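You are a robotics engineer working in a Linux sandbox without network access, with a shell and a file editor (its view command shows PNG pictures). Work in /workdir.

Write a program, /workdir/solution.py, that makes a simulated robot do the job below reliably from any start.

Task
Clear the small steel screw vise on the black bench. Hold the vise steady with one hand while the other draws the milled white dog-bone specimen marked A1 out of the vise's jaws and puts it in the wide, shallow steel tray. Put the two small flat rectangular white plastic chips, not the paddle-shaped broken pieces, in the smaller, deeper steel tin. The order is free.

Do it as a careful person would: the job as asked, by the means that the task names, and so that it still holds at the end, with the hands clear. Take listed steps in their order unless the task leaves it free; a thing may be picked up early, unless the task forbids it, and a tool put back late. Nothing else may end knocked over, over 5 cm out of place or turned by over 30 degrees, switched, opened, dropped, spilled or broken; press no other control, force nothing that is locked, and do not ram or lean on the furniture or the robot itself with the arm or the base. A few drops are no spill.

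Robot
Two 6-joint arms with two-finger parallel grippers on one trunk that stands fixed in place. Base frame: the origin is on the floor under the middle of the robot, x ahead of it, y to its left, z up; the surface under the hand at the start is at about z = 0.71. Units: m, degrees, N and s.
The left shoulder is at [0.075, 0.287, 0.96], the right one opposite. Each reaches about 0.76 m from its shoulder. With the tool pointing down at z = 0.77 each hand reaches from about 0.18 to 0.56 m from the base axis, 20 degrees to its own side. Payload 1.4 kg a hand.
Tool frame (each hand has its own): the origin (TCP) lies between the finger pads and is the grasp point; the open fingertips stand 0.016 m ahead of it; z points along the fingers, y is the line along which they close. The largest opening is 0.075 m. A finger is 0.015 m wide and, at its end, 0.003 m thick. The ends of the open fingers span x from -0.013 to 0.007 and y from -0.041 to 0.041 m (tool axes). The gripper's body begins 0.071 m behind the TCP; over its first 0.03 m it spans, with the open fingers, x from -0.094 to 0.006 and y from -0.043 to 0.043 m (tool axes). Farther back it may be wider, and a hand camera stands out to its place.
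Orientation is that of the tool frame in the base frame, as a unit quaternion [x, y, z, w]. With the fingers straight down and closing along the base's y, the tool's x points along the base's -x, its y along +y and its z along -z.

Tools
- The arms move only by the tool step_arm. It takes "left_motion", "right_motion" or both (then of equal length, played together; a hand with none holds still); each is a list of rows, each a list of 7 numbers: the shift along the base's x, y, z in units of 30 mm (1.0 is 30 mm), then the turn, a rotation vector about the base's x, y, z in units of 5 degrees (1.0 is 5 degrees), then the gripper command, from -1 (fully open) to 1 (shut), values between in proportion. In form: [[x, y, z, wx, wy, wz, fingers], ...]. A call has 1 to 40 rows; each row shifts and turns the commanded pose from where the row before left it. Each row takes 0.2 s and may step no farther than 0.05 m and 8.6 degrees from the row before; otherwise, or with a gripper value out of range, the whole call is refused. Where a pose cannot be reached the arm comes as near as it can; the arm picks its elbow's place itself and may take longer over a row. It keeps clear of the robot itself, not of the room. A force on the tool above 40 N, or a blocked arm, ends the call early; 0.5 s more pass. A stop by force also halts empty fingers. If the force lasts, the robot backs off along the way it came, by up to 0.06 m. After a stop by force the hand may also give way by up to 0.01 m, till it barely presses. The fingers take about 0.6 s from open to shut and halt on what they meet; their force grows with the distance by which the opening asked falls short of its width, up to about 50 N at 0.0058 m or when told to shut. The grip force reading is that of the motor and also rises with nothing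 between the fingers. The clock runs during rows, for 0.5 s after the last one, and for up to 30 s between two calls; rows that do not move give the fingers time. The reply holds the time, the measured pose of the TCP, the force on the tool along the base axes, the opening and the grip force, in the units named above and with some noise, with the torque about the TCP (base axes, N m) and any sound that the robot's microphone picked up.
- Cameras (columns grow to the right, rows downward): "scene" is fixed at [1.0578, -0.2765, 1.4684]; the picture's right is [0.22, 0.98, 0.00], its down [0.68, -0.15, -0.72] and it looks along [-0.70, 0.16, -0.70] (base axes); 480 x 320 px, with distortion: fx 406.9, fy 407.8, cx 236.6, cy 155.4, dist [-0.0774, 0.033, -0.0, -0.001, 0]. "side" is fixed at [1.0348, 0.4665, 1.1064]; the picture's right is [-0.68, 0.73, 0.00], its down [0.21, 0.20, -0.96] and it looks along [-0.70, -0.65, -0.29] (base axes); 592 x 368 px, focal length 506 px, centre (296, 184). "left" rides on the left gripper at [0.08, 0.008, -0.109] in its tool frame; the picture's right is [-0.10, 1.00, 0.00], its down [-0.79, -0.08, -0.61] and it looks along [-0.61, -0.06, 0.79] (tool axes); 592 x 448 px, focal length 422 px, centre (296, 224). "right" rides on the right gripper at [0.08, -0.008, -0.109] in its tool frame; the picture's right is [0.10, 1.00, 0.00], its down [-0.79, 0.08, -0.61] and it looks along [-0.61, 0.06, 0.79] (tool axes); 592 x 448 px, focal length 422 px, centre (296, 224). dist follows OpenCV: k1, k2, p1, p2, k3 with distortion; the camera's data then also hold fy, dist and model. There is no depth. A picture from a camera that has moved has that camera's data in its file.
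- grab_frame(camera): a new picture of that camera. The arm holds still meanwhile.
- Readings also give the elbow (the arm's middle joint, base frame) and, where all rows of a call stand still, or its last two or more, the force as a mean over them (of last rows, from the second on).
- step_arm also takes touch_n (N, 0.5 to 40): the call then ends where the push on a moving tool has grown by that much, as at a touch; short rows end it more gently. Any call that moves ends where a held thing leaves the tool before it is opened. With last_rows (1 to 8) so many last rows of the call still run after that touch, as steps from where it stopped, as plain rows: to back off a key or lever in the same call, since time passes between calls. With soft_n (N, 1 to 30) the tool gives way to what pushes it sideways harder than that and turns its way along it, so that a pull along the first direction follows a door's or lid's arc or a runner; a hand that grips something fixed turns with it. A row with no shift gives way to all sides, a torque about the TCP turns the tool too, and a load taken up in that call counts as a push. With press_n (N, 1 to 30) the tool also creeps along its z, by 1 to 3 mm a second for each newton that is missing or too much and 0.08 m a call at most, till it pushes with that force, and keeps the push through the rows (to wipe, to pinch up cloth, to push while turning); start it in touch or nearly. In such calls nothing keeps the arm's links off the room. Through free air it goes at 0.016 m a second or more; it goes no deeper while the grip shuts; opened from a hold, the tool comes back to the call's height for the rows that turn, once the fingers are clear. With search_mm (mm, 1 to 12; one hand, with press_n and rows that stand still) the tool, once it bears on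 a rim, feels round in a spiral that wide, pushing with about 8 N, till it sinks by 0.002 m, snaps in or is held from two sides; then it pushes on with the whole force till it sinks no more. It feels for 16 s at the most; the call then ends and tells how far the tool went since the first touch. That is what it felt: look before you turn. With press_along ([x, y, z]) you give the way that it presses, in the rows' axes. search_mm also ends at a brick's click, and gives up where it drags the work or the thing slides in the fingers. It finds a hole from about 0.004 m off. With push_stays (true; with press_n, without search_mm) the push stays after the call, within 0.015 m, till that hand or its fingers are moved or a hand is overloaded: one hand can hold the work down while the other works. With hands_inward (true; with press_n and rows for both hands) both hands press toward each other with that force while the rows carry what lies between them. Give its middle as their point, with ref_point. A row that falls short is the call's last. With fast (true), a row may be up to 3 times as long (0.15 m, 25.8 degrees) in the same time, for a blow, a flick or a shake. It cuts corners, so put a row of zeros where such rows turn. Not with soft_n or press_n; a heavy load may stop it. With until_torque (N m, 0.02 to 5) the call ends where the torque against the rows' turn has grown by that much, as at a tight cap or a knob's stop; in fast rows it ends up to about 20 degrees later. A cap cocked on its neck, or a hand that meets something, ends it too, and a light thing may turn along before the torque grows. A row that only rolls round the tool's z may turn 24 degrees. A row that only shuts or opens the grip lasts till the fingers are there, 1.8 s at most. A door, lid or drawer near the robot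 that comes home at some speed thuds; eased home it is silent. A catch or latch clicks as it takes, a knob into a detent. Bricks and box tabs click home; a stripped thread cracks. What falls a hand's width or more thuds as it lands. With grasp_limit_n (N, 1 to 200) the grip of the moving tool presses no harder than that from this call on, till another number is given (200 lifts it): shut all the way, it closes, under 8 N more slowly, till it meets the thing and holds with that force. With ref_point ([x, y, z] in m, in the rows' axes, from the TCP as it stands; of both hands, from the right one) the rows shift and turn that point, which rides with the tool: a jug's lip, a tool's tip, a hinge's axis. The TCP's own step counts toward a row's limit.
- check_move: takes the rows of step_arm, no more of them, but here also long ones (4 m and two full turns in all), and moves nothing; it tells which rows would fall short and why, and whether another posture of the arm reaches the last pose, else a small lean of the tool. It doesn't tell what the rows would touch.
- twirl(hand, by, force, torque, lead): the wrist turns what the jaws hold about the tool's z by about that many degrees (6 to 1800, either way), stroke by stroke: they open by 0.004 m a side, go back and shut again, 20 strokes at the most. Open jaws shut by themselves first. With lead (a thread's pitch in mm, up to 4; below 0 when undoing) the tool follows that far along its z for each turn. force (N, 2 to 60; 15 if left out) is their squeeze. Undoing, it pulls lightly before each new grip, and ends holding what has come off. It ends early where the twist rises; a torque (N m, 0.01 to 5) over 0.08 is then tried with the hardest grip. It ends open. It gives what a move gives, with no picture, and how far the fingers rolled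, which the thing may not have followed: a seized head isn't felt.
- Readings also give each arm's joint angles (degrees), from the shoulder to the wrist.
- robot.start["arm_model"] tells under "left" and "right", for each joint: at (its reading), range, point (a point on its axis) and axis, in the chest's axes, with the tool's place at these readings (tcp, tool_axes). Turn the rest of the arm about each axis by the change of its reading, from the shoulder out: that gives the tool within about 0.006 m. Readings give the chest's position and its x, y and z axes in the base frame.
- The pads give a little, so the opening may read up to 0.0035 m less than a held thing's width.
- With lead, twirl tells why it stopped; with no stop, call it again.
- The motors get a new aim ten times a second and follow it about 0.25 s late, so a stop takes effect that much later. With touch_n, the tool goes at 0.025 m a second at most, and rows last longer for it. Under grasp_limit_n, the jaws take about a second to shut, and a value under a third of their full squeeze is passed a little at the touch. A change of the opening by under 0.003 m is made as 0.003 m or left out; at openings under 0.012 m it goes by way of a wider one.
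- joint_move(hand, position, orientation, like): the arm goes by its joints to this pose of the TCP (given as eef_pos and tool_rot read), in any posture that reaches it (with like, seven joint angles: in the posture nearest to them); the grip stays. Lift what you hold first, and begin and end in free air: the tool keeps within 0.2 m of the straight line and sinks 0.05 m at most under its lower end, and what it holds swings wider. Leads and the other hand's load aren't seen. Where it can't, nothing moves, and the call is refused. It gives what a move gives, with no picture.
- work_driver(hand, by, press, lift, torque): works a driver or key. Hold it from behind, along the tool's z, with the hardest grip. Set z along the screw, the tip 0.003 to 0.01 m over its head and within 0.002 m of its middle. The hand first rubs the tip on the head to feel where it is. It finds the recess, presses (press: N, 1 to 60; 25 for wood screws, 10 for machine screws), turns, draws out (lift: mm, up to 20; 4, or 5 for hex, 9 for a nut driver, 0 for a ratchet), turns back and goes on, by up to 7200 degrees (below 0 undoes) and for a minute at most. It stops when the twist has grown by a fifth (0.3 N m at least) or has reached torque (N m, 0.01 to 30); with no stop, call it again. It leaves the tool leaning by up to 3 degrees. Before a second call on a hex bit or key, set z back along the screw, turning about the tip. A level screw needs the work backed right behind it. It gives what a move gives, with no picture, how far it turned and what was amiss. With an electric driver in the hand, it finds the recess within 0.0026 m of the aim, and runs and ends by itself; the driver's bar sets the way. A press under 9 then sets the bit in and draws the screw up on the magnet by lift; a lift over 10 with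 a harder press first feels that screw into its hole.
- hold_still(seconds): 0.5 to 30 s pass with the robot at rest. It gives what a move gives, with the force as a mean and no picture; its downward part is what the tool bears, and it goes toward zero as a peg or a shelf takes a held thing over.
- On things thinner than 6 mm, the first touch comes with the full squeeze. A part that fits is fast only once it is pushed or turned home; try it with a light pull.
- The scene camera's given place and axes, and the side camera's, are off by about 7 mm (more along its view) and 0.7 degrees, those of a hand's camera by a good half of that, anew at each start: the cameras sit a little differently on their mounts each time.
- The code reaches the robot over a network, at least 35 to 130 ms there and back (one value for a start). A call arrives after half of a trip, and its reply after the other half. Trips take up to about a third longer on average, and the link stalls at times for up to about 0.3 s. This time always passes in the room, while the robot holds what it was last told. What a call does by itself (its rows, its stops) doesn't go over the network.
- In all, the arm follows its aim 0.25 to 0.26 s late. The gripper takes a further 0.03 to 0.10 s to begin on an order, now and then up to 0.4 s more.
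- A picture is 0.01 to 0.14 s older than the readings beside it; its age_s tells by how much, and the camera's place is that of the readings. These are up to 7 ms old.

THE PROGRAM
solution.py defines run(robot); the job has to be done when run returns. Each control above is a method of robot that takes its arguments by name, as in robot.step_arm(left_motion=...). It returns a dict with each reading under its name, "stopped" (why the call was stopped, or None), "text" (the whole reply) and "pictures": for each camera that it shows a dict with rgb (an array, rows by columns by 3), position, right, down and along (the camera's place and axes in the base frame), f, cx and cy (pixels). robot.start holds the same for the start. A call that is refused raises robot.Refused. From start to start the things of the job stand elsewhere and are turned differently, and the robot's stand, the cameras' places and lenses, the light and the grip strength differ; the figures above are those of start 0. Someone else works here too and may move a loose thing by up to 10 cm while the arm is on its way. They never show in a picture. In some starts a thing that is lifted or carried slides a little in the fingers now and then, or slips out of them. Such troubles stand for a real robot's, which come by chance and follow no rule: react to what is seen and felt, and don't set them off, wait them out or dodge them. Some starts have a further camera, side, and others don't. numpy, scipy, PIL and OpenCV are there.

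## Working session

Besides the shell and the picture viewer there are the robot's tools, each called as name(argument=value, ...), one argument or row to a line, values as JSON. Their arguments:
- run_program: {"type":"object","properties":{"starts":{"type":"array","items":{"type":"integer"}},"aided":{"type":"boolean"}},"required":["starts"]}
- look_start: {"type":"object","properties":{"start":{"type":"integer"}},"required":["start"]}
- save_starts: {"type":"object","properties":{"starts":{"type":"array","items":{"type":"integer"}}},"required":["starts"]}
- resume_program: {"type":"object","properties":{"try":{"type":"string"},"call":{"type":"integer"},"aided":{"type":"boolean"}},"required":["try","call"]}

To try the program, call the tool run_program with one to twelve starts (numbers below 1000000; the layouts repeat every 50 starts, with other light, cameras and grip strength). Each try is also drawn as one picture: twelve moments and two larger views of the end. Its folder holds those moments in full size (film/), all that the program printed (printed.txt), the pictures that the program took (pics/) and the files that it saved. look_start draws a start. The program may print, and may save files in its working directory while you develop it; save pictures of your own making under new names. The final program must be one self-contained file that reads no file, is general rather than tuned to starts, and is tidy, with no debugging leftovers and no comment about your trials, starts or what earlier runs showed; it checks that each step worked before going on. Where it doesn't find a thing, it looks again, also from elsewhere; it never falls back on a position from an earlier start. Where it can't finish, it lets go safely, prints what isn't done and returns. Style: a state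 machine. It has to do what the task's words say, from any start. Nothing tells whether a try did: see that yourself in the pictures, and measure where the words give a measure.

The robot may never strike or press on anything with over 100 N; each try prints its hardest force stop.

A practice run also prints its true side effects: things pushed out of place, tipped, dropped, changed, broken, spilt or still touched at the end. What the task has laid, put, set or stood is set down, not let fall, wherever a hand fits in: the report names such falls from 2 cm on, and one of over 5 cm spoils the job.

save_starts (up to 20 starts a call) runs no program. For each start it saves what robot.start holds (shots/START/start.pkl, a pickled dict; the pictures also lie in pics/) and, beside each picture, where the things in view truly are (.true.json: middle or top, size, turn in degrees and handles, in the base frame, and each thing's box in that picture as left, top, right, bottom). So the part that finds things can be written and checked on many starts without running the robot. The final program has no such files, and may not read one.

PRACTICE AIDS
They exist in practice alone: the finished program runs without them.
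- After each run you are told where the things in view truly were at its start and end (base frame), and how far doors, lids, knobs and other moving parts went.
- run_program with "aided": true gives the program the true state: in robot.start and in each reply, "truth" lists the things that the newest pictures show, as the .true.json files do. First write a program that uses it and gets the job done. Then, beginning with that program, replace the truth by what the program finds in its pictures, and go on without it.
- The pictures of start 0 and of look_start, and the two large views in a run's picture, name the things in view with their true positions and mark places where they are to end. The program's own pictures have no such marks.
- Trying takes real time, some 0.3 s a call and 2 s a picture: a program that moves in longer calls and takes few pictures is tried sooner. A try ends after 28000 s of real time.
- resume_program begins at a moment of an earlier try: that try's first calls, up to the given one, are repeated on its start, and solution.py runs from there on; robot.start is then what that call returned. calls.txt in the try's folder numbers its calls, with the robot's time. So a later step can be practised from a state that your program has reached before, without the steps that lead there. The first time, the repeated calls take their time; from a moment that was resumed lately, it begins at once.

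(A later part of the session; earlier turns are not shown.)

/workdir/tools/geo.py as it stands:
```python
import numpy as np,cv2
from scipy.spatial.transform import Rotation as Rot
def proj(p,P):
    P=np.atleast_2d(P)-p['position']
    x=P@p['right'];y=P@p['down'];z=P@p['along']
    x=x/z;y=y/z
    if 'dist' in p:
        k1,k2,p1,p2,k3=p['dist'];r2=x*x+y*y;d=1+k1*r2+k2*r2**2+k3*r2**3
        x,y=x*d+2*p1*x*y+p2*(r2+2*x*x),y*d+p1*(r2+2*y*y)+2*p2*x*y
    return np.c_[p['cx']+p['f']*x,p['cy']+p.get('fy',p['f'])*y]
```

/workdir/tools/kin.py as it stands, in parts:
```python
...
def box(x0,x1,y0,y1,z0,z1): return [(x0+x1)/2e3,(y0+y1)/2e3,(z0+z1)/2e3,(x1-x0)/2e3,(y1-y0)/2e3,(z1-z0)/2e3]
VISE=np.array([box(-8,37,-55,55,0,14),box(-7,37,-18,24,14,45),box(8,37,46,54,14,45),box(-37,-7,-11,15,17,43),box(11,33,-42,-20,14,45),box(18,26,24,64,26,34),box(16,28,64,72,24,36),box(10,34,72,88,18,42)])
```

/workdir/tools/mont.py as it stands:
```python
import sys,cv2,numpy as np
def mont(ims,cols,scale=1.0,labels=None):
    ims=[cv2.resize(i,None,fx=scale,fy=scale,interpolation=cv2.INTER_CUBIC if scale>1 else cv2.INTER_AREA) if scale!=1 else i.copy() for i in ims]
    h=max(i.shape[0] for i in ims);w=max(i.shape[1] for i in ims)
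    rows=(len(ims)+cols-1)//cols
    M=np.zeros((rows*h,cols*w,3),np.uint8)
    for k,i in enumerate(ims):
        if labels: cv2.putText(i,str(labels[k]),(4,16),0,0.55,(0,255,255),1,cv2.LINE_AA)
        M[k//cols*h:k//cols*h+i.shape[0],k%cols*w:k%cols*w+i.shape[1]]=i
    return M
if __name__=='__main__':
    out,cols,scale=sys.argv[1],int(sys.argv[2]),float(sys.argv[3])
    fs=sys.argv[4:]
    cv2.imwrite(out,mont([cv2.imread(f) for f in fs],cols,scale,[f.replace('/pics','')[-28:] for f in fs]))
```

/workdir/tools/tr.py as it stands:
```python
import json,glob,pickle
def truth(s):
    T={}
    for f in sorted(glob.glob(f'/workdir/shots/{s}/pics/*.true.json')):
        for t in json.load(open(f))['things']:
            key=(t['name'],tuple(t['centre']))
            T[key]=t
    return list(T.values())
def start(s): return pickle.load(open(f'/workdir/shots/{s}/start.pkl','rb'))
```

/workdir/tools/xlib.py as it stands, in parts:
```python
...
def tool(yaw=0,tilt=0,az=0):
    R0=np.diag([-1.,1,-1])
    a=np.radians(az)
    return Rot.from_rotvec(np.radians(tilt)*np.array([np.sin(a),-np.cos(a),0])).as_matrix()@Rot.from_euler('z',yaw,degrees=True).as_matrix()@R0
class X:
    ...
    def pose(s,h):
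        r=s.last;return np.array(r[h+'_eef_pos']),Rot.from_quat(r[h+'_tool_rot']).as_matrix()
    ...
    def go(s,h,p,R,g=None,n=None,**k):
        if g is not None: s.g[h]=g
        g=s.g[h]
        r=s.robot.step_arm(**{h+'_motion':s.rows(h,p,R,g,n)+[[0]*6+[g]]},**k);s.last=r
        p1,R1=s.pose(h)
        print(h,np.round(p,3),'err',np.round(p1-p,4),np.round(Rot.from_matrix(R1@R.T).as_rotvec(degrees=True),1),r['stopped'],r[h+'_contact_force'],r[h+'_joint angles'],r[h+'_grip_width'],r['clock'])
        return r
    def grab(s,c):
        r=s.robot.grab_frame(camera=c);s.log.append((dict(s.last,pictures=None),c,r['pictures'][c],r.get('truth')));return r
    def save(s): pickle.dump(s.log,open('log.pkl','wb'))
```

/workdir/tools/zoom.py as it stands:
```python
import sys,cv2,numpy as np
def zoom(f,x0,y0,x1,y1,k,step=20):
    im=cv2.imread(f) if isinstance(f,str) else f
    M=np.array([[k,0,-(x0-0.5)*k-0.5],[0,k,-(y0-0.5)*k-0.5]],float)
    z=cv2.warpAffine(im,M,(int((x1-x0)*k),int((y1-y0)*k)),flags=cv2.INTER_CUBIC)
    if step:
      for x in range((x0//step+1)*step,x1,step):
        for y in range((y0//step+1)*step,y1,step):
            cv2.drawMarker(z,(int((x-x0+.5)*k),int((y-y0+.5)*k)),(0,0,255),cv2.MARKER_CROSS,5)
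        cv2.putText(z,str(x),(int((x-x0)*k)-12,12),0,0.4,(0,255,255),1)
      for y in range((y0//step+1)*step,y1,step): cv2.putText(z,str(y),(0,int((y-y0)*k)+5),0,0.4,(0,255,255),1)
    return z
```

```bash
cd /workdir
cat > tools/edge.py <<'E'
import numpy as np,cv2
from scipy.spatial.transform import Rotation as Rot
from geo import proj
def rect(x0,x1,y0,y1): return np.array([[x0,y0],[x1,y0],[x1,y1],[x0,y1]],float)
def rrect(a,b,r,n=4):
    P=[]
    for k,(sx,sy) in enumerate([(1,1),(-1,1),(-1,-1),(1,-1)]):
        t=np.pi/2*(k+np.linspace(0,1,n+1));P+=list(np.c_[sx*(a/2-r)+r*np.cos(t),sy*(b/2-r)+r*np.sin(t)])
    return np.array(P)
def circ(x,y,r,n=16):
    t=np.arange(n)*2*np.pi/n;r=r/np.cos(np.pi/n)**.67;return np.c_[x+r*np.cos(t),y+r*np.sin(t)]
def samples(poly,z,counts):
    P=[];T=[]
    for a,b,n in zip(poly,np.roll(poly,-1,0),counts):
        t=(np.arange(n)+.5)/n
        if n>2:t=.5+(t-.5)*.9
        P+=list(a+np.outer(t,b-a));T+=[(b-a)/np.linalg.norm(b-a)]*n
    P=np.c_[P,np.full(len(P),z)];T=np.c_[T,np.zeros(len(T))]
    return P,T
def counts(poly,sp): return [max(1,int(round(np.linalg.norm(b-a)/sp))) for a,b in zip(poly,np.roll(poly,-1,0))]
def hidden(P,c,B):
    d=(c-P)[:,None,:];o=P[:,None,:]
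    with np.errstate(all='ignore'):
        t0=(B[:,:3]-B[:,3:]-o)/d;t1=(B[:,:3]+B[:,3:]-o)/d
    lo=np.minimum(t0,t1).max(2);hi=np.maximum(t0,t1).min(2)
    return ((hi>np.maximum(lo,0)+.008)&(lo<1)).any(1)
def gray(p):
    if 'g' not in p: p['g']=cv2.GaussianBlur(p['rgb'].astype(np.float32).mean(2),(0,0),.6)
    return p['g']
def measure(p,u,n,R):
    s=np.arange(-R-1,R+1.01,.5);t=n[:,::-1]*[1,-1];g=gray(p);pr=0
    for k in(-1,0,1):
        X=(u[:,None]+s[:,None]*n[:,None]+k*t[:,None]).astype(np.float32)
        pr=pr+cv2.remap(g,X[...,0],X[...,1],cv2.INTER_LINEAR,borderMode=cv2.BORDER_REPLICATE)/3
    d=(pr[:,2:]-pr[:,:-2]);s=s[1:-1]
    pk=(d[:,1:-1]>=d[:,2:])&(d[:,1:-1]>=d[:,:-2]);sc=np.where(pk,np.minimum(d[:,1:-1],35)*np.exp(-.7*(s[1:-1]/R)**2),-1)
    k=sc.argmax(1)+1;i=np.arange(len(u));a,b,c=d[i,k-1],d[i,k],d[i,k+1]
    off=s[k]+.5*np.clip(.5*(a-c)/np.minimum(a-2*b+c,-1e-3),-.5,.5)
    return off,np.where(sc.max(1)>0,b,0)
def moved(p,d,piv=None):
    c=dict(p);R=Rot.from_rotvec(d[3:6]).as_matrix();piv=p['position'] if piv is None else piv
    c['position']=piv+R@(p['position']-piv)+d[:3]
    for k in('right','down','along'):c[k]=R@p[k]
    return c
def fingermask(p,tcp,R,w):
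    m=np.zeros(p['rgb'].shape[:2],np.uint8)
    for s in(1,-1):
        for A in([(.006,0,.016),(-.006,0,.016),(.006,.003,.016),(.006,.011,-.012),(-.035,0,-.012),(.006,0,-.012)],[(.006,.011,-.012),(-.035,0,-.012),(.006,0,-.012),(.006,.027,-.046),(-.09,0,-.046),(.006,0,-.046),(.006,.027,-.06),(.006,0,-.06)],[(.006,-.05,-.05),(.006,.027,-.05),(-.09,-.05,-.046),(-.09,.027,-.046),(.006,-.05,-.09),(.006,.027,-.09)]):
            A=np.array(A);A[:,1]=s*(A[:,1]+w/2)
            cv2.fillConvexPoly(m,cv2.convexHull(proj(p,tcp+A@R.T).astype(np.int32)),1)
    return cv2.dilate(m,np.ones((25,25),np.uint8))
def place(P,T,c,yaw):
    R=Rot.from_euler('z',yaw,degrees=True).as_matrix();return P@R.T+c,T@R.T
def imnormal(c,P,T):
    u=proj(c,P);t=proj(c,P+1e-3*T)-u;t/=np.linalg.norm(t,axis=1)[:,None]
    return u,np.c_[t[:,1],-t[:,0]]
E
cat > /tmp/cal.py <<'E'
import sys;sys.path.insert(0,'tools')
from edge import *;from kin import box;from tr import *;from mont import mont
import pickle
from scipy.optimize import least_squares
PAR=dict(px0=-8,px1=37,py0=-54.5,py1=54.5,pz=14,bx0=-7,bx1=8.5,by0=-18,by1=22,bz=43,jx0=9,jx1=36,jz=44,fy0=-9.5,fy1=.5,my0=4.5,my1=24,kx0=7,kx1=37,ky0=46,ky1=54.5,kz=45,ox=21,oy=-31.5,oz=44,orad=11,tl=200,tw=130,trad=12,tz=35,nl=120,nw=90,nrad=12,nz=50,cl=30,cw=18,sw=15,sl=100)
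def vise(p):
    L=[(rect(p['px0'],p['px1'],p['py0'],p['py1']),p['pz'],[30,0,0,0][1:]+[0]),]
    L=[(rect(p['px0'],p['px1'],p['py0'],p['py1']),p['pz'],[12,30,12,30]),(rect(p['bx0'],p['bx1'],p['by0'],p['by1']),p['bz'],[5,0,5,12]),(rect(p['jx0'],p['jx1'],p['fy0'],p['fy1']),p['jz'],[8,3,8,0]),(rect(p['jx0'],p['jx1'],p['my0'],p['my1']),p['jz'],[8,6,8,0]),(rect(p['kx0'],p['kx1'],p['ky0'],p['ky1']),p['kz'],[9,3,9,3]),(circ(p['ox'],p['oy'],p['orad']),p['oz'],[1]*16)]
    S=[samples(*l) for l in L];return np.vstack([s[0] for s in S])/1e3,np.vstack([s[1] for s in S])
VB=np.array([box(-9,38,-20,26,15,44),box(6,38,44,56,15,45),box(-37,-7,-12,16,16,44),box(9,33,-43,-20,15,44),box(17,27,24,64,25,35),box(9,35,64,90,17,43)])
def world(p,T,V,withv=True):
    out=[]
    P,Tt=vise(p);out.append((P+V,Tt,'v'))
    for t in T:
        c=np.r_[t['centre'][:2],.71]
        if t['name']=='plastic offcut': P,Tt=samples(rect(-p['cl']/2,p['cl']/2,-p['cw']/2,p['cw']/2),4,[8,5,8,5]);k='c'
        elif t['name']=='steel sample tray': P,Tt=samples(rrect(p['tl'],p['tw'],p['trad']),p['tz'],([1]*4+[25]+[1]*4+[16])*2);k='t'
        elif t['name']=='scrap tin': P,Tt=samples(rrect(p['nl'],p['nw'],p['nrad']),p['nz'],([1]*4+[18]+[1]*4+[12])*2);k='n'
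        else: continue
        out.append((*place(P/1e3,Tt,c,t['yaw']),k))
    for x,y in[(.113,-.018),(.144,-.003),(.181,-.015)]:
        P,Tt=samples(rect(-p['sw']/2,p['sw']/2,-p['sl']/2,p['sl']/2),1.5,[5,16,5,16]);out.append((P/1e3+V+[x,y,0],Tt,'s'))
    return np.vstack([o[0] for o in out]),np.vstack([o[1] for o in out]),np.concatenate([[o[2]]*len(o[0]) for o in out])
def corr(v,par,R):
    c=moved(v['p'],v['d'],v['tcp']);P,T,K=world(par,v['T'],v['V'])
    u,n=imnormal(c,P,T)
    ok=((P-c['position'])@c['along']>.05)&(u[:,0]>3)&(u[:,1]>3)&(u[:,0]<588)&(u[:,1]<444)
    i=np.where(ok)[0];i=i[v['mask'][u[i,1].astype(int),u[i,0].astype(int)]==0]
    top=(K[i]=='v')&(P[i,2]>.74)
    i=i[top|~hidden(P[i]-v['V'],c['position']-v['V'],VB)]
    if v.get('nov'): i=i[K[i]!='v']
    out=np.cross(T[i],[0,0,1]);front=((c['position']-P[i])*out).sum(1)>0
    i=i[~(front&(K[i]=='c'))]
    if len(i)==0: return i,u[i],n[i],0
    off,g=measure(v['p'],u[i],n[i],R);k=g>10
    return i[k],u[i][k]+off[k,None]*n[i][k],n[i][k],len(i)
def fit(v,par,Rs=(20,14,9,6,4,3,2.5)):
    for R in Rs:
        i,u,n,N=corr(v,par,R)
        if len(i)<8: return 0
        P=world(par,v['T'],v['V'])[0][i]
        f=lambda d:np.r_[((proj(moved(v['p'],d,v['tcp']),P)-u)*n).sum(1),d/[.02,.02,.02,.15,.15,.15]]
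        r=least_squares(f,v['d'],loss='cauchy',f_scale=max(R/5,.5),x_scale=[1,1,1,5,5,5],max_nfev=12);v['d']=r.x
    v['cov']=np.linalg.inv(r.jac.T@r.jac)*.5**2
    v['n']=(np.abs(r.fun)<1).sum();return v['n']/max(N,1)
def load(run,s,skip=()):
    T=truth(s);V=np.r_[[t for t in T if t['name']=='lower grip'][0]['centre'][:2],.71];out=[]
    for k,L in enumerate(pickle.load(open(f'runs/{run}/log.pkl','rb'))):
        if len(L)==2: r=L[0];h,p=list(L[1]['pictures'].items())[0]
        else: r,h,p=L[:3]
        if h not in('left','right'):continue
        tcp=np.array(r[h+'_eef_pos']);R=Rot.from_quat(r[h+'_tool_rot']).as_matrix()
        out.append(dict(k=k,run=run,h=h,p=p,tcp=tcp,R=R,q=np.delete(r[h+'_joint angles'],2),F=r[h+'_contact_force'],T=T,V=V,d=np.zeros(6),mask=fingermask(p,tcp,R,r[h+'_grip_width']),nov=k in skip))
    return out
def draw(v,par):
    im=v['p']['rgb'][...,::-1].copy();c=moved(v['p'],v['d'],v['tcp']);P=world(par,v['T'],v['V'])[0];P=P[(P-c['position'])@c['along']>.05]
    im[v['mask']>0]//=2
    for u in proj(c,P):
        if abs(u).max()<2000:cv2.circle(im,(int(u[0]*8),int(u[1]*8)),8,(0,0,255),-1,cv2.LINE_AA,3)
    return im
def fitall(Vs,par):
    rng=np.random.default_rng(0);prev={}
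    for v in Vs:
        best=(-1,)
        for t in range(25):
            v['d']=prev[v['h']].copy() if t==0 and v['h'] in prev else prev.get(v['h'],0)*(t%2)+rng.normal(size=6)*[.004,.004,.004,.035,.035,.035]
            s=fit(v,par)
            if s>best[0]:best=(s,v['d'].copy(),v.get('cov'),v.get('n',0))
            if s>.7 and v['n']>60:break
        v['s'],v['d'],v['cov'],v['n']=best
        if v['s']>.6 and v['n']>100:prev[v['h']]=v['d']
        print(v['k'],v['h'],round(v['s'],2),v['n'],np.round(v['d'][:3]*1e3,1),np.round(np.degrees(v['d'][3:]),2),v['q'],flush=True)
if __name__=='__main__':
    np.set_printoptions(suppress=True,linewidth=200)
    Vs=load('004_start0',0)+load('005_start23',23,range(21,26))
    fitall(Vs,PAR);pickle.dump(Vs,open('/tmp/Vs.pkl','wb'))
    cv2.imwrite('v/a.png',mont([draw(v,PAR) for v in Vs[:12]],4,.8))
E
cp /tmp/cal.py tools/cal.py; time python3 tools/cal.py
```

```text
0 right 0.95 220 [-0.9 -3.5  6. ] [-4.14  0.23  5.74] [22.  50.6 57.5 61.8 90.9  7.6]
1 right 0.91 188 [-2.4 -3.2  5. ] [-5.1  -0.01  5.5 ] [24.3 63.7 42.9 58.3 91.4  8.4]
2 right 0.82 174 [-5.1 -3.2  0.8] [-5.75 -0.1   4.3 ] [24.3 59.7 58.6 33.1 91.9 13.6]
4 right 0.87 188 [-4.7 -3.2 -0. ] [-5.63 -0.29  4.19] [24.4 58.7 58.9 32.9 92.2 13.9]
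5 right 0.91 205 [-4.4 -3.4  0.1] [-5.7  -0.24  4.17] [24.4 58.6 58.5 33.3 92.4 14. ]
6 right 0.87 167 [ 4.  -3.4  7.6] [-4.12 -0.3   5.85] [ 26.2  48.8  70.4  50.8  89.6 -53.3]
7 left 0.8 188 [-5.9  2.7  2.2] [-0.4  -1.87  2.39] [ 39.   58.1  50.4  56.9  92.6 -51.1]
8 left 0.78 156 [-8.  -2.9  2.3] [-0.79 -1.19  2.43] [38.  67.6 35.5 56.8 92.4  6.7]
10 left 1.0 76 [-4.4  1.7  3.4] [ 0.02 -2.36  2.3 ] [ 31.9  46.   60.9  73.1  89.8 -57.5]
11 right 1.06 75 [-0.9  2.3  7.5] [-3.68  0.88  6.36] [15.1 29.8 84.8 65.9 90.7 13.9]
6 right 0.73 68 [ 16.6   0.1 -10.3] [ 0.35  1.85 -0.11] [30.  54.3 37.5 87.4 89.7 30. ]
7 right 1.01 120 [  3.6 -10.2   1.7] [ 1.66  2.04 -0.14] [31.2 60.3 29.  87.2 89.9 29. ]
8 right 0.93 159 [  3.4 -10.7   1. ] [ 1.63  2.21 -0.07] [32.5 62.4 26.7 86.7 90.3 23.2]
9 right 0.95 176 [  4.  -11.3   1.5] [1.65 2.12 0.08] [32.6 63.9 23.7 86.6 90.2 25.8]
10 right 0.95 157 [ -0.5 -11.4  -0.4] [0.84 2.33 0.96] [32.4 74.8 17.7 64.6 90.6 15.5]
11 right 0.81 67 [ 0.1 -8.  -0.8] [1.66 2.11 0.5 ] [ 30.3  62.   50.5  54.2  90.7 -19.8]
12 right 0.89 101 [ 1.7 -6.4  0.8] [1.31 2.14 0.38] [30.7 27.2 99.1 38.2 90.6 -9.7]
13 right 0.9 175 [  1.4 -11.2  -0.8] [0.88 2.51 0.69] [30.5 65.9 21.5 72.4 89.9  7.4]
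14 right 1.06 56 [ 2.6 -9.8 -1.4] [ 0.92  3.07 -0.34] [ 39.5  67.2  39.1  69.7  90.5 -59.4]
15 right 0.97 102 [ 0.3 -0.4  5.4] [ 2.31  1.04 -0.53] [  9.5  17.4 101.8  61.1  90.8   8.5]
16 left 1.04 125 [-8.3  2.5  6.9] [ 4.16 -0.9  -3.08] [19.5 44.5 54.9 79.7 89.9 19.1]
17 left 0.89 127 [-7.6  3.7  5.8] [ 4.76 -0.94 -2.08] [28.4 63.4 34.4 72.3 89.9 14.3]
18 left 0.68 134 [-0.6  6.7 10. ] [ 5.02 -1.02 -2.17] [ 33.2  61.1  42.2  67.9  90.6 -36.9]
19 left 0.95 186 [-8.6  6.8  5.3] [ 4.6  -1.04 -2.82] [32.5 71.9 18.4 80.1 90.7 -7.8]
20 left 0.74 164 [-4.1 -0.5  8.1] [ 4.87 -1.8  -1.38] [24.2 57.1 58.2 36.1 90.1  4.3]
21 left 1.23 32 [-2.7  5.2  7. ] [ 4.7   0.33 -2.75] [ 21.1  48.7  73.   44.2  90.3 -28.3]
22 left 1.13 53 [-2.8  6.8  5.7] [ 4.39 -0.31 -2.7 ] [ 19.8  19.4 110.5  35.   90.9 -21.4]
23 left 1.02 113 [-4.1  4.3  1.3] [ 4.63 -0.29 -1.87] [22.  55.2 40.6 63.1 90.5  2.6]
24 left 1.19 37 [5.4 6.2 8.4] [ 4.74 -1.46 -2.54] [ 31.4  49.8  72.5  54.   90.8 -68.1]
25 left 1.08 71 [-6.7  3.3  8.2] [ 3.64  0.11 -3.63] [  9.8  17.8 101.4  61.   91.4   8.9]
real	0m8.956s
user	0m8.724s
sys	0m0.292s
```

```bash
cd /workdir; cat > /tmp/c2.py <<'E'
import sys;sys.path.insert(0,'tools')
from cal import *
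from scipy.sparse import lil_matrix
np.set_printoptions(suppress=True,linewidth=200,precision=2)
Vs=[v for v in pickle.load(open('/tmp/Vs.pkl','rb')) if v['n']>50 and not(v['run'][:3]=='005' and v['k']==6)]
par=dict(PAR);keys=[k for k in par if k not in('sl','tz','nz','px1')]
sig=np.array([1 if k in('tl','tw','nl','nw','py0','py1','kz') else 3 for k in keys])
for it in range(3):
    C=[corr(v,par,3) for v in Vs];n=len(keys)
    def res(x):
        p=dict(par,**dict(zip(keys,x)));out=[];cache={}
        for j,(v,(i,u,nn,_)) in enumerate(zip(Vs,C)):
            if v['run'] not in cache: cache[v['run']]=world(p,v['T'],v['V'])[0]
            P=cache[v['run']][i]
            out.append(((proj(moved(v['p'],x[n+6*j:n+6*j+6]/1e3,v['tcp']),P)-u)*nn).sum(1)+x[-1])
        return np.r_[np.concatenate(out),(x[:n]-[PAR[k] for k in keys])/sig]
    r=least_squares(res,np.r_[[par[k] for k in keys],np.concatenate([v['d']*1e3 for v in Vs]),0],loss='cauchy',f_scale=.6,max_nfev=15)
    par.update(zip(keys,r.x))
    for j,v in enumerate(Vs): v['d']=r.x[n+6*j:n+6*j+6]/1e3
    print({k:round(float(x),1) for k,x in par.items()},r.x[-1],np.median(np.abs(r.fun)))
for v in Vs: fit(v,par,(2.5,))
pickle.dump((Vs,par),open('/tmp/Vs2.pkl','wb'))
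cv2.imwrite('v/a.png',mont([draw(Vs[k],par)[:330] for k in(1,5,6,7)],2,1.6))
E
time python3 /tmp/c2.py
```

```text
{'px0': -8.7, 'px1': 37.0, 'py0': -53.8, 'py1': 54.7, 'pz': 14.7, 'bx0': -6.6, 'bx1': 8.6, 'by0': -16.8, 'by1': 22.7, 'bz': 42.7, 'jx0': 8.9, 'jx1': 36.9, 'jz': 42.6, 'fy0': -8.7, 'fy1': 1.5, 'my0': 5.6, 'my1': 24.7, 'kx0': 7.3, 'kx1': 36.9, 'ky0': 46.2, 'ky1': 54.7, 'kz': 44.7, 'ox': 21.3, 'oy': -30.0, 'oz': 43.6, 'orad': 12.2, 'tl': 199.8, 'tw': 128.5, 'trad': 12.7, 'tz': 35.0, 'nl': 118.9, 'nw': 89.4, 'nrad': 10.5, 'nz': 50.0, 'cl': 30.2, 'cw': 18.4, 'sw': 15.2, 'sl': 100.0} -0.3394131388931517 0.10848114978168888
{'px0': -8.7, 'px1': 37.0, 'py0': -53.8, 'py1': 54.7, 'pz': 14.7, 'bx0': -6.6, 'bx1': 8.6, 'by0': -16.9, 'by1': 22.6, 'bz': 42.7, 'jx0': 8.9, 'jx1': 36.9, 'jz': 42.6, 'fy0': -8.7, 'fy1': 1.4, 'my0': 5.6, 'my1': 24.7, 'kx0': 7.3, 'kx1': 36.9, 'ky0': 46.2, 'ky1': 54.7, 'kz': 44.7, 'ox': 21.3, 'oy': -30.1, 'oz': 43.5, 'orad': 12.2, 'tl': 199.7, 'tw': 128.4, 'trad': 12.7, 'tz': 35.0, 'nl': 119.7, 'nw': 89.8, 'nrad': 10.8, 'nz': 50.0, 'cl': 30.3, 'cw': 18.5, 'sw': 15.2, 'sl': 100.0} -0.3510700762907884 0.12150955757494472
{'px0': -8.8, 'px1': 37.0, 'py0': -53.8, 'py1': 54.7, 'pz': 14.7, 'bx0': -6.7, 'bx1': 8.6, 'by0': -16.8, 'by1': 22.7, 'bz': 42.7, 'jx0': 9.0, 'jx1': 36.9, 'jz': 42.6, 'fy0': -8.6, 'fy1': 1.5, 'my0': 5.6, 'my1': 24.7, 'kx0': 7.2, 'kx1': 36.9, 'ky0': 46.2, 'ky1': 54.8, 'kz': 44.7, 'ox': 21.2, 'oy': -30.0, 'oz': 43.6, 'orad': 12.3, 'tl': 199.9, 'tw': 128.6, 'trad': 12.7, 'tz': 35.0, 'nl': 118.6, 'nw': 89.3, 'nrad': 10.7, 'nz': 50.0, 'cl': 30.2, 'cw': 18.4, 'sw': 15.2, 'sl': 100.0} -0.3374596013123339 0.11894904523491062
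real	0m42.026s
user	0m49.322s
sys	0m0.231s
```

View /workdir/v/a.png

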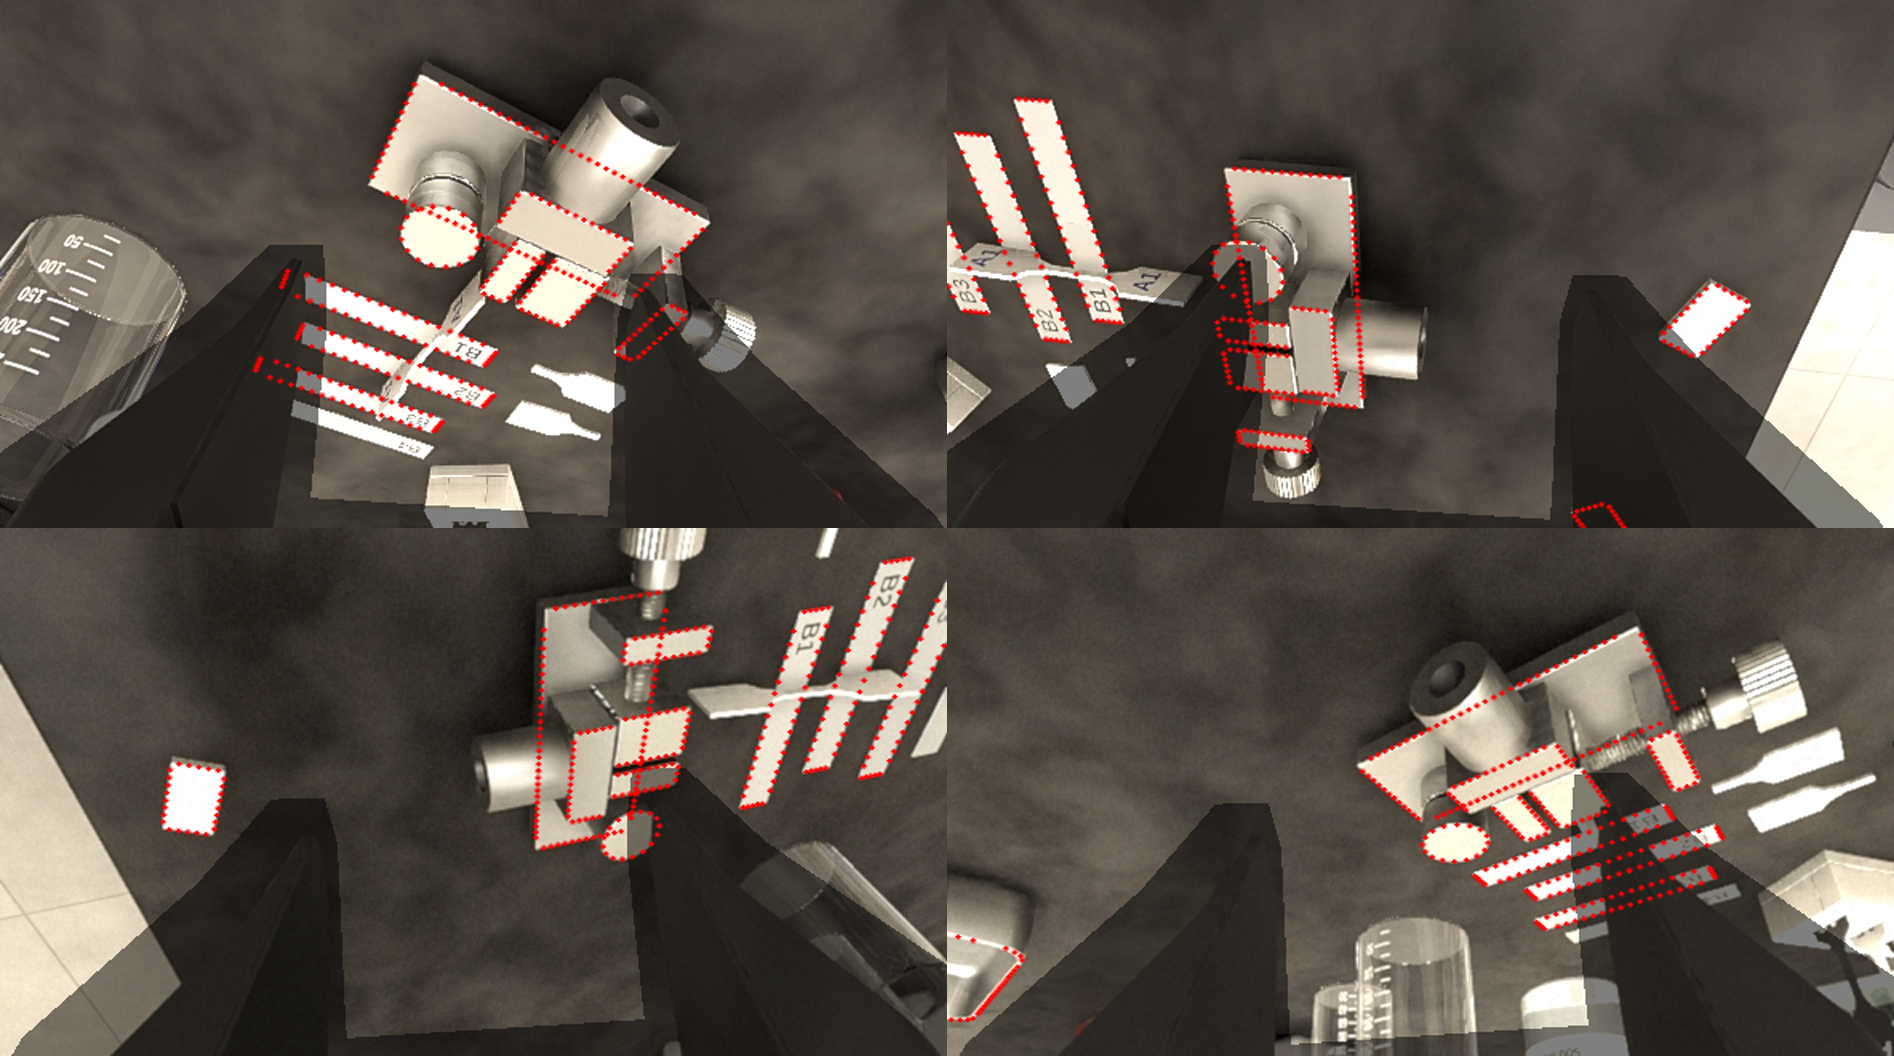

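```bash
cd /workdir; cat > /tmp/c3.py <<'E'
import sys;sys.path.insert(0,'tools')
from cal import *;from kin import ik,SIDE
np.set_printoptions(suppress=True,linewidth=200,precision=2)
Vs,par=pickle.load(open('/tmp/Vs2.pkl','rb'))
def jac(v):
    h=v['h'];q,st,K=ik(h,v['tcp'],v['R']);K={k:a[0] for k,a in K.items()};n=K['n']
    ax=[(np.array([0,0,1.]),np.array([.06,.3*SIDE[h],0])),(n,K['S']),(n,K['E']),(n,K['P']),(K['up'],K['W']),(v['R'][:,2],K['W'])]
    J=np.array([np.r_[np.cross(a,v['tcp']-p),a] for a,p in ax]).T
    masses=[((K['S']+K['E'])/2,1.3),((K['E']+K['P'])/2,1.0),(K['W'],.8),(v['tcp']-v['R']@[.044,0,.09],.7)]
    tau=np.array([sum(m*np.cross(c-p,[0,0,-9.8])@a for c,m in masses[k:]) for (a,p),k in zip(ax,(0,0,1,2,2,3))])
    M=np.zeros((6,6));M[:3,:3]=v['R'];M[3:,3:]=v['R']
    return J,M,tau
for run in('004_start0','005_start23'):
  for h in('left','right'):
    G=[v for v in Vs if v['run']==run and v['h']==h]
    for name in('tool','joint','joint+sag'):
        A=[];b=[];pri=[]
        for v in G:
            J,M,tau=jac(v);L=np.linalg.cholesky(np.linalg.inv(v['cov']+np.diag(np.array([.001]*3+[.003]*3)**2))).T
            a={'tool':M,'joint':np.c_[M,J],'joint+sag':np.c_[M,J,(J*tau)[:,1:4]]}[name];v['a']=a
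            A.append(L@a);b.append(L@v['d'])
        sg={'tool':[.01]*3+[.1]*3,'joint':[.003]*3+[.006]*3+[.02,.02,.02,.05,.05,.08],'joint+sag':[.003]*3+[.006]*3+[.02,.02,.02,.05,.05,.08]+[.003,.003,.02]}[name]
        x=np.linalg.lstsq(np.vstack(A+[np.diag(1/np.array(sg))]),np.r_[np.concatenate(b),np.zeros(len(sg))],rcond=None)[0]
        E=np.array([v['d']-v['a']@x for v in G])*([1e3]*3+[57.3]*3)
        print(run,h,name,len(G),'rms',np.sqrt((E**2).mean(0)),'mount',x[:3]*1e3,np.degrees(x[3:]))
        if name=='joint+sag' and len(G)>5:
            for v,e in zip(G,E):print('     ',v['k'],e,np.sqrt(np.diag(v['cov']))*([1e3]*3+[57.3]*3),v['F'])
E
python3 /tmp/c3.py
```

```text
004_start0 left tool 3 rms [0.53 0.96 0.59 0.91 0.51 0.34] mount [ 3.53 -4.95 -2.46] [-1.72 -0.83 -2.24]
004_start0 left joint 3 rms [1.08 1.81 0.75 0.23 0.23 0.21] mount [ 6.   -2.18 -3.82] [-0.45 -0.12  0.01 -0.51 -1.23  2.65 -2.81  0.84 -2.7 ]
004_start0 left joint+sag 3 rms [0.92 1.46 0.71 0.2  0.16 0.2 ] mount [ 5.26 -2.27 -2.43] [-0.2  -0.18  0.01 -0.54 -1.86  1.87 -3.39  1.05 -2.74  0.01  0.3   0.65]
004_start0 right tool 7 rms [1.25 0.78 2.51 0.64 1.04 0.25] mount [ 2.35 -2.03 -4.41] [ 2.77  1.44 -6.31]
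004_start0 right joint 7 rms [1.44 1.04 0.82 0.25 0.18 0.19] mount [ 1.01  2.39 -5.35] [ 0.32  0.24 -0.05  0.95  1.73 -3.05  2.83 -2.87 -5.35]
004_start0 right joint+sag 7 rms [1.42 1.07 0.78 0.19 0.11 0.19] mount [ 1.1   2.41 -2.59] [ 0.19  0.19 -0.05  0.99  0.71 -2.11  2.88 -3.   -5.31  0.06 -0.18  0.74]
      0 [ 0.96  1.06  0.47  0.03 -0.02 -0.18] [0.19 0.3  0.42 0.11 0.06 0.06] [-6.3, -4.0, -0.5]
      1 [ 1.96  0.69  1.3  -0.11 -0.05 -0.17] [0.13 0.16 0.21 0.09 0.05 0.05] [-6.5, -3.7, -0.3]
      2 [-0.42 -0.4  -0.62 -0.14 -0.04 -0.  ] [0.11 0.09 0.11 0.06 0.03 0.05] [8.2, 3.8, -1.8]
      4 [-0.52 -0.5  -0.74 -0.16 -0.08  0.01] [0.09 0.09 0.11 0.06 0.03 0.04] [3.9, 0.0, -2.3]
      5 [-0.06 -0.55 -0.78 -0.17 -0.1  -0.04] [0.09 0.09 0.11 0.05 0.03 0.04] [-1.4, -0.4, -1.7]
      6 [ 1.88  0.24  0.85 -0.01  0.22 -0.22] [0.13 0.19 0.2  0.08 0.04 0.05] [5.1, 1.7, -2.1]
      11 [-2.32  2.38 -0.17  0.39  0.14  0.38] [0.54 0.93 0.33 0.19 0.14 0.12] [4.0, 1.8, 0.5]
005_start23 left tool 8 rms [12.24  9.32 34.99  1.99  5.95  1.04] mount [ 8.2   2.62 -7.1 ] [-3.15  1.2   3.32]
005_start23 left joint 8 rms [13.07  8.07 36.23  1.99  6.11  1.02] mount [ 6.37 -2.88  5.22] [-0.19  0.72  0.04 -0.75 -1.34 -0.31  1.95  3.27  2.56]
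005_start23 left joint+sag 8 rms [13.92  7.98 34.93  1.99  5.99  1.02] mount [ 6.23 -3.58 -0.99] [-0.04  0.88  0.05 -0.71 -2.44  1.15  1.44  3.4   2.61  0.12 -0.11 -2.53]
      16 [ 4.24 -1.19  0.7   0.16 -1.27  0.2 ] [0.46 0.35 0.32 0.09 0.12 0.04] [-6.9, 3.2, -2.9]
      17 [ 1.78  1.32  0.06  0.25 -0.26  0.43] [0.33 0.29 0.35 0.1  0.08 0.06] [-9.0, 5.0, -1.5]
      18 [ 6.16 -2.43 -0.83  0.23  0.04  0.27] [0.21 0.2  0.37 0.1  0.07 0.06] [0.7, 0.4, -1.1]
      19 [-0.07  0.89 -2.75 -0.05 -0.4  -0.18] [0.21 0.16 0.31 0.07 0.06 0.03] [-3.7, 2.5, 0.2]
      20 [ 0.54 -1.68  2.49  0.3  -0.1  -0.03] [0.17 0.13 0.21 0.08 0.05 0.05] [1.9, -0.3, 0.6]
      22 [ 3.68 -1.29 -0.8  -0.07  0.84 -0.49] [0.66 0.25 0.72 0.09 0.27 0.09] [1.8, -2.2, 0.0]
      23 [ 1.25  0.11 -3.65  0.63  0.63  0.13] [1.18 1.65 2.29 0.34 0.28 0.28] [6.9, -1.6, 2.2]
      25 [38.41 22.25 98.64 -5.56 16.86 -2.78] [19.39 16.89 23.78  3.47  5.35  1.18] [3.0, -2.1, 0.7]
005_start23 right tool 9 rms [3.51 3.82 2.18 1.01 0.48 0.17] mount [ 1.31 -5.95 -2.07] [-1.92  1.49  0.47]
005_start23 right joint 9 rms [1.27 1.21 0.96 0.25 0.17 0.23] mount [-1.57  0.81 -6.25] [-0.35 -0.14 -0.01 -1.58  1.3  -1.2   1.38  2.13 -1.13]
005_start23 right joint+sag 9 rms [1.29 1.2  1.02 0.22 0.18 0.23] mount [-2.05  1.09 -3.06] [-0.34 -0.12 -0.02 -1.6   0.29 -0.77  1.43  2.13 -1.15  0.04 -0.05  0.78]
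      7 [ 0.21 -0.82  0.46 -0.09 -0.07 -0.08] [0.29 0.9  0.23 0.17 0.06 0.1 ] [-3.9, -2.4, -2.0]
      8 [-0.07 -0.62  0.23 -0.18  0.   -0.07] [0.29 0.64 0.21 0.13 0.06 0.08] [0.5, 0.8, 0.7]
      9 [ 1.05 -0.77  0.42 -0.09 -0.11  0.05] [0.29 0.55 0.26 0.11 0.06 0.07] [-5.8, -4.2, -1.1]
      10 [-1.01  1.51  0.04  0.07 -0.01  0.4 ] [0.21 0.2  0.24 0.07 0.06 0.06] [-0.7, 0.9, 1.6]
      11 [-2.45  2.2   2.32 -0.5  -0.21 -0.47] [0.97 0.56 0.67 0.27 0.27 0.2 ] [8.3, 6.3, -0.1]
      12 [ 0.06 -1.57 -0.75  0.12 -0.03 -0.06] [0.45 0.28 0.38 0.06 0.07 0.07] [3.0, 1.2, -0.2]
      13 [ 0.61  0.56 -1.18 -0.07  0.11  0.12] [0.27 0.33 0.43 0.09 0.07 0.06] [-7.0, -5.0, -0.9]
      14 [ 1.39 -1.01 -0.56  0.06  0.14 -0.22] [0.54 0.43 0.57 0.23 0.13 0.17] [7.6, 5.4, 0.4]
      15 [ 2.12  0.65  1.13  0.36  0.44 -0.01] [0.79 0.4  1.37 0.1  0.27 0.07] [4.6, 0.8, -0.5]
```

```bash
cd /workdir; (cat tools/xlib.py; cat <<'E'
def run(robot):
    x=X(robot)
    for h,sg in (('right',-1),('left',1)):
        x.go(h,[0.22,sg*0.42,0.93],tool(sg*100),-1);x.grab(h)
        x.go(h,[0.22,sg*0.42,0.93],tool(sg*100),0);x.grab(h)
    x.save()
    h='left'
    if robot.start['left_eef_pos'][0]>0:
        c=[t for t in robot.start['truth'] if t['name']=='lower grip'][0]['centre']
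        P=np.array([c[0]-0.11,c[1]+0.17,0.80]) if 0 else np.array([0.45,0.0,0.80])
        R=tool(-30,10,-30)
        x.go(h,[0.35,0.2,0.88],R);x.go(h,P,R,-0.0)
        def step(d,n=1,**k):
            p0=x.pose(h)[0]
            r=robot.step_arm(left_motion=[list(np.array(d)/30/n)+[0,0,0,0]]*n,**k);x.last=r
            print(d,n,k,'moved',np.round((x.pose(h)[0]-p0)*1e3,1),'at',r['left_eef_pos'],r['left_contact_force'],r['stopped'],r['clock'])
        for d in [(0,0,0),(0,0,3),(0,0,3),(0,0,3),(0,0,3),(0,0,3),(0,0,-3),(0,0,-3),(0,0,-3),(0,0,-3),(0,0,-3),(0,0,0),(3,0,0),(3,0,0),(3,0,0),(-3,0,0),(-3,0,0),(-3,0,0),(-3,0,0),(0,3,0),(0,3,0),(0,-3,0),(0,-3,0),(0,-3,0)]: step(d)
        step((0,0,-40),4);step((0,0,-10),2)
        for i in range(8): step((0,0,-5),1)
        step((0,0,30),3);step((0,0,-50),10,touch_n=4);step((0,0,0));step((0,0,30),3);step((0,0,-50),10,touch_n=8);step((0,0,0));step((0,0,30),3)
        step((0,0,-22),3);step((0,0,0),8,press_n=3);step((0,0,0));step((0,0,30),3)
E
) > solution.py
```

```text
(no output)
```

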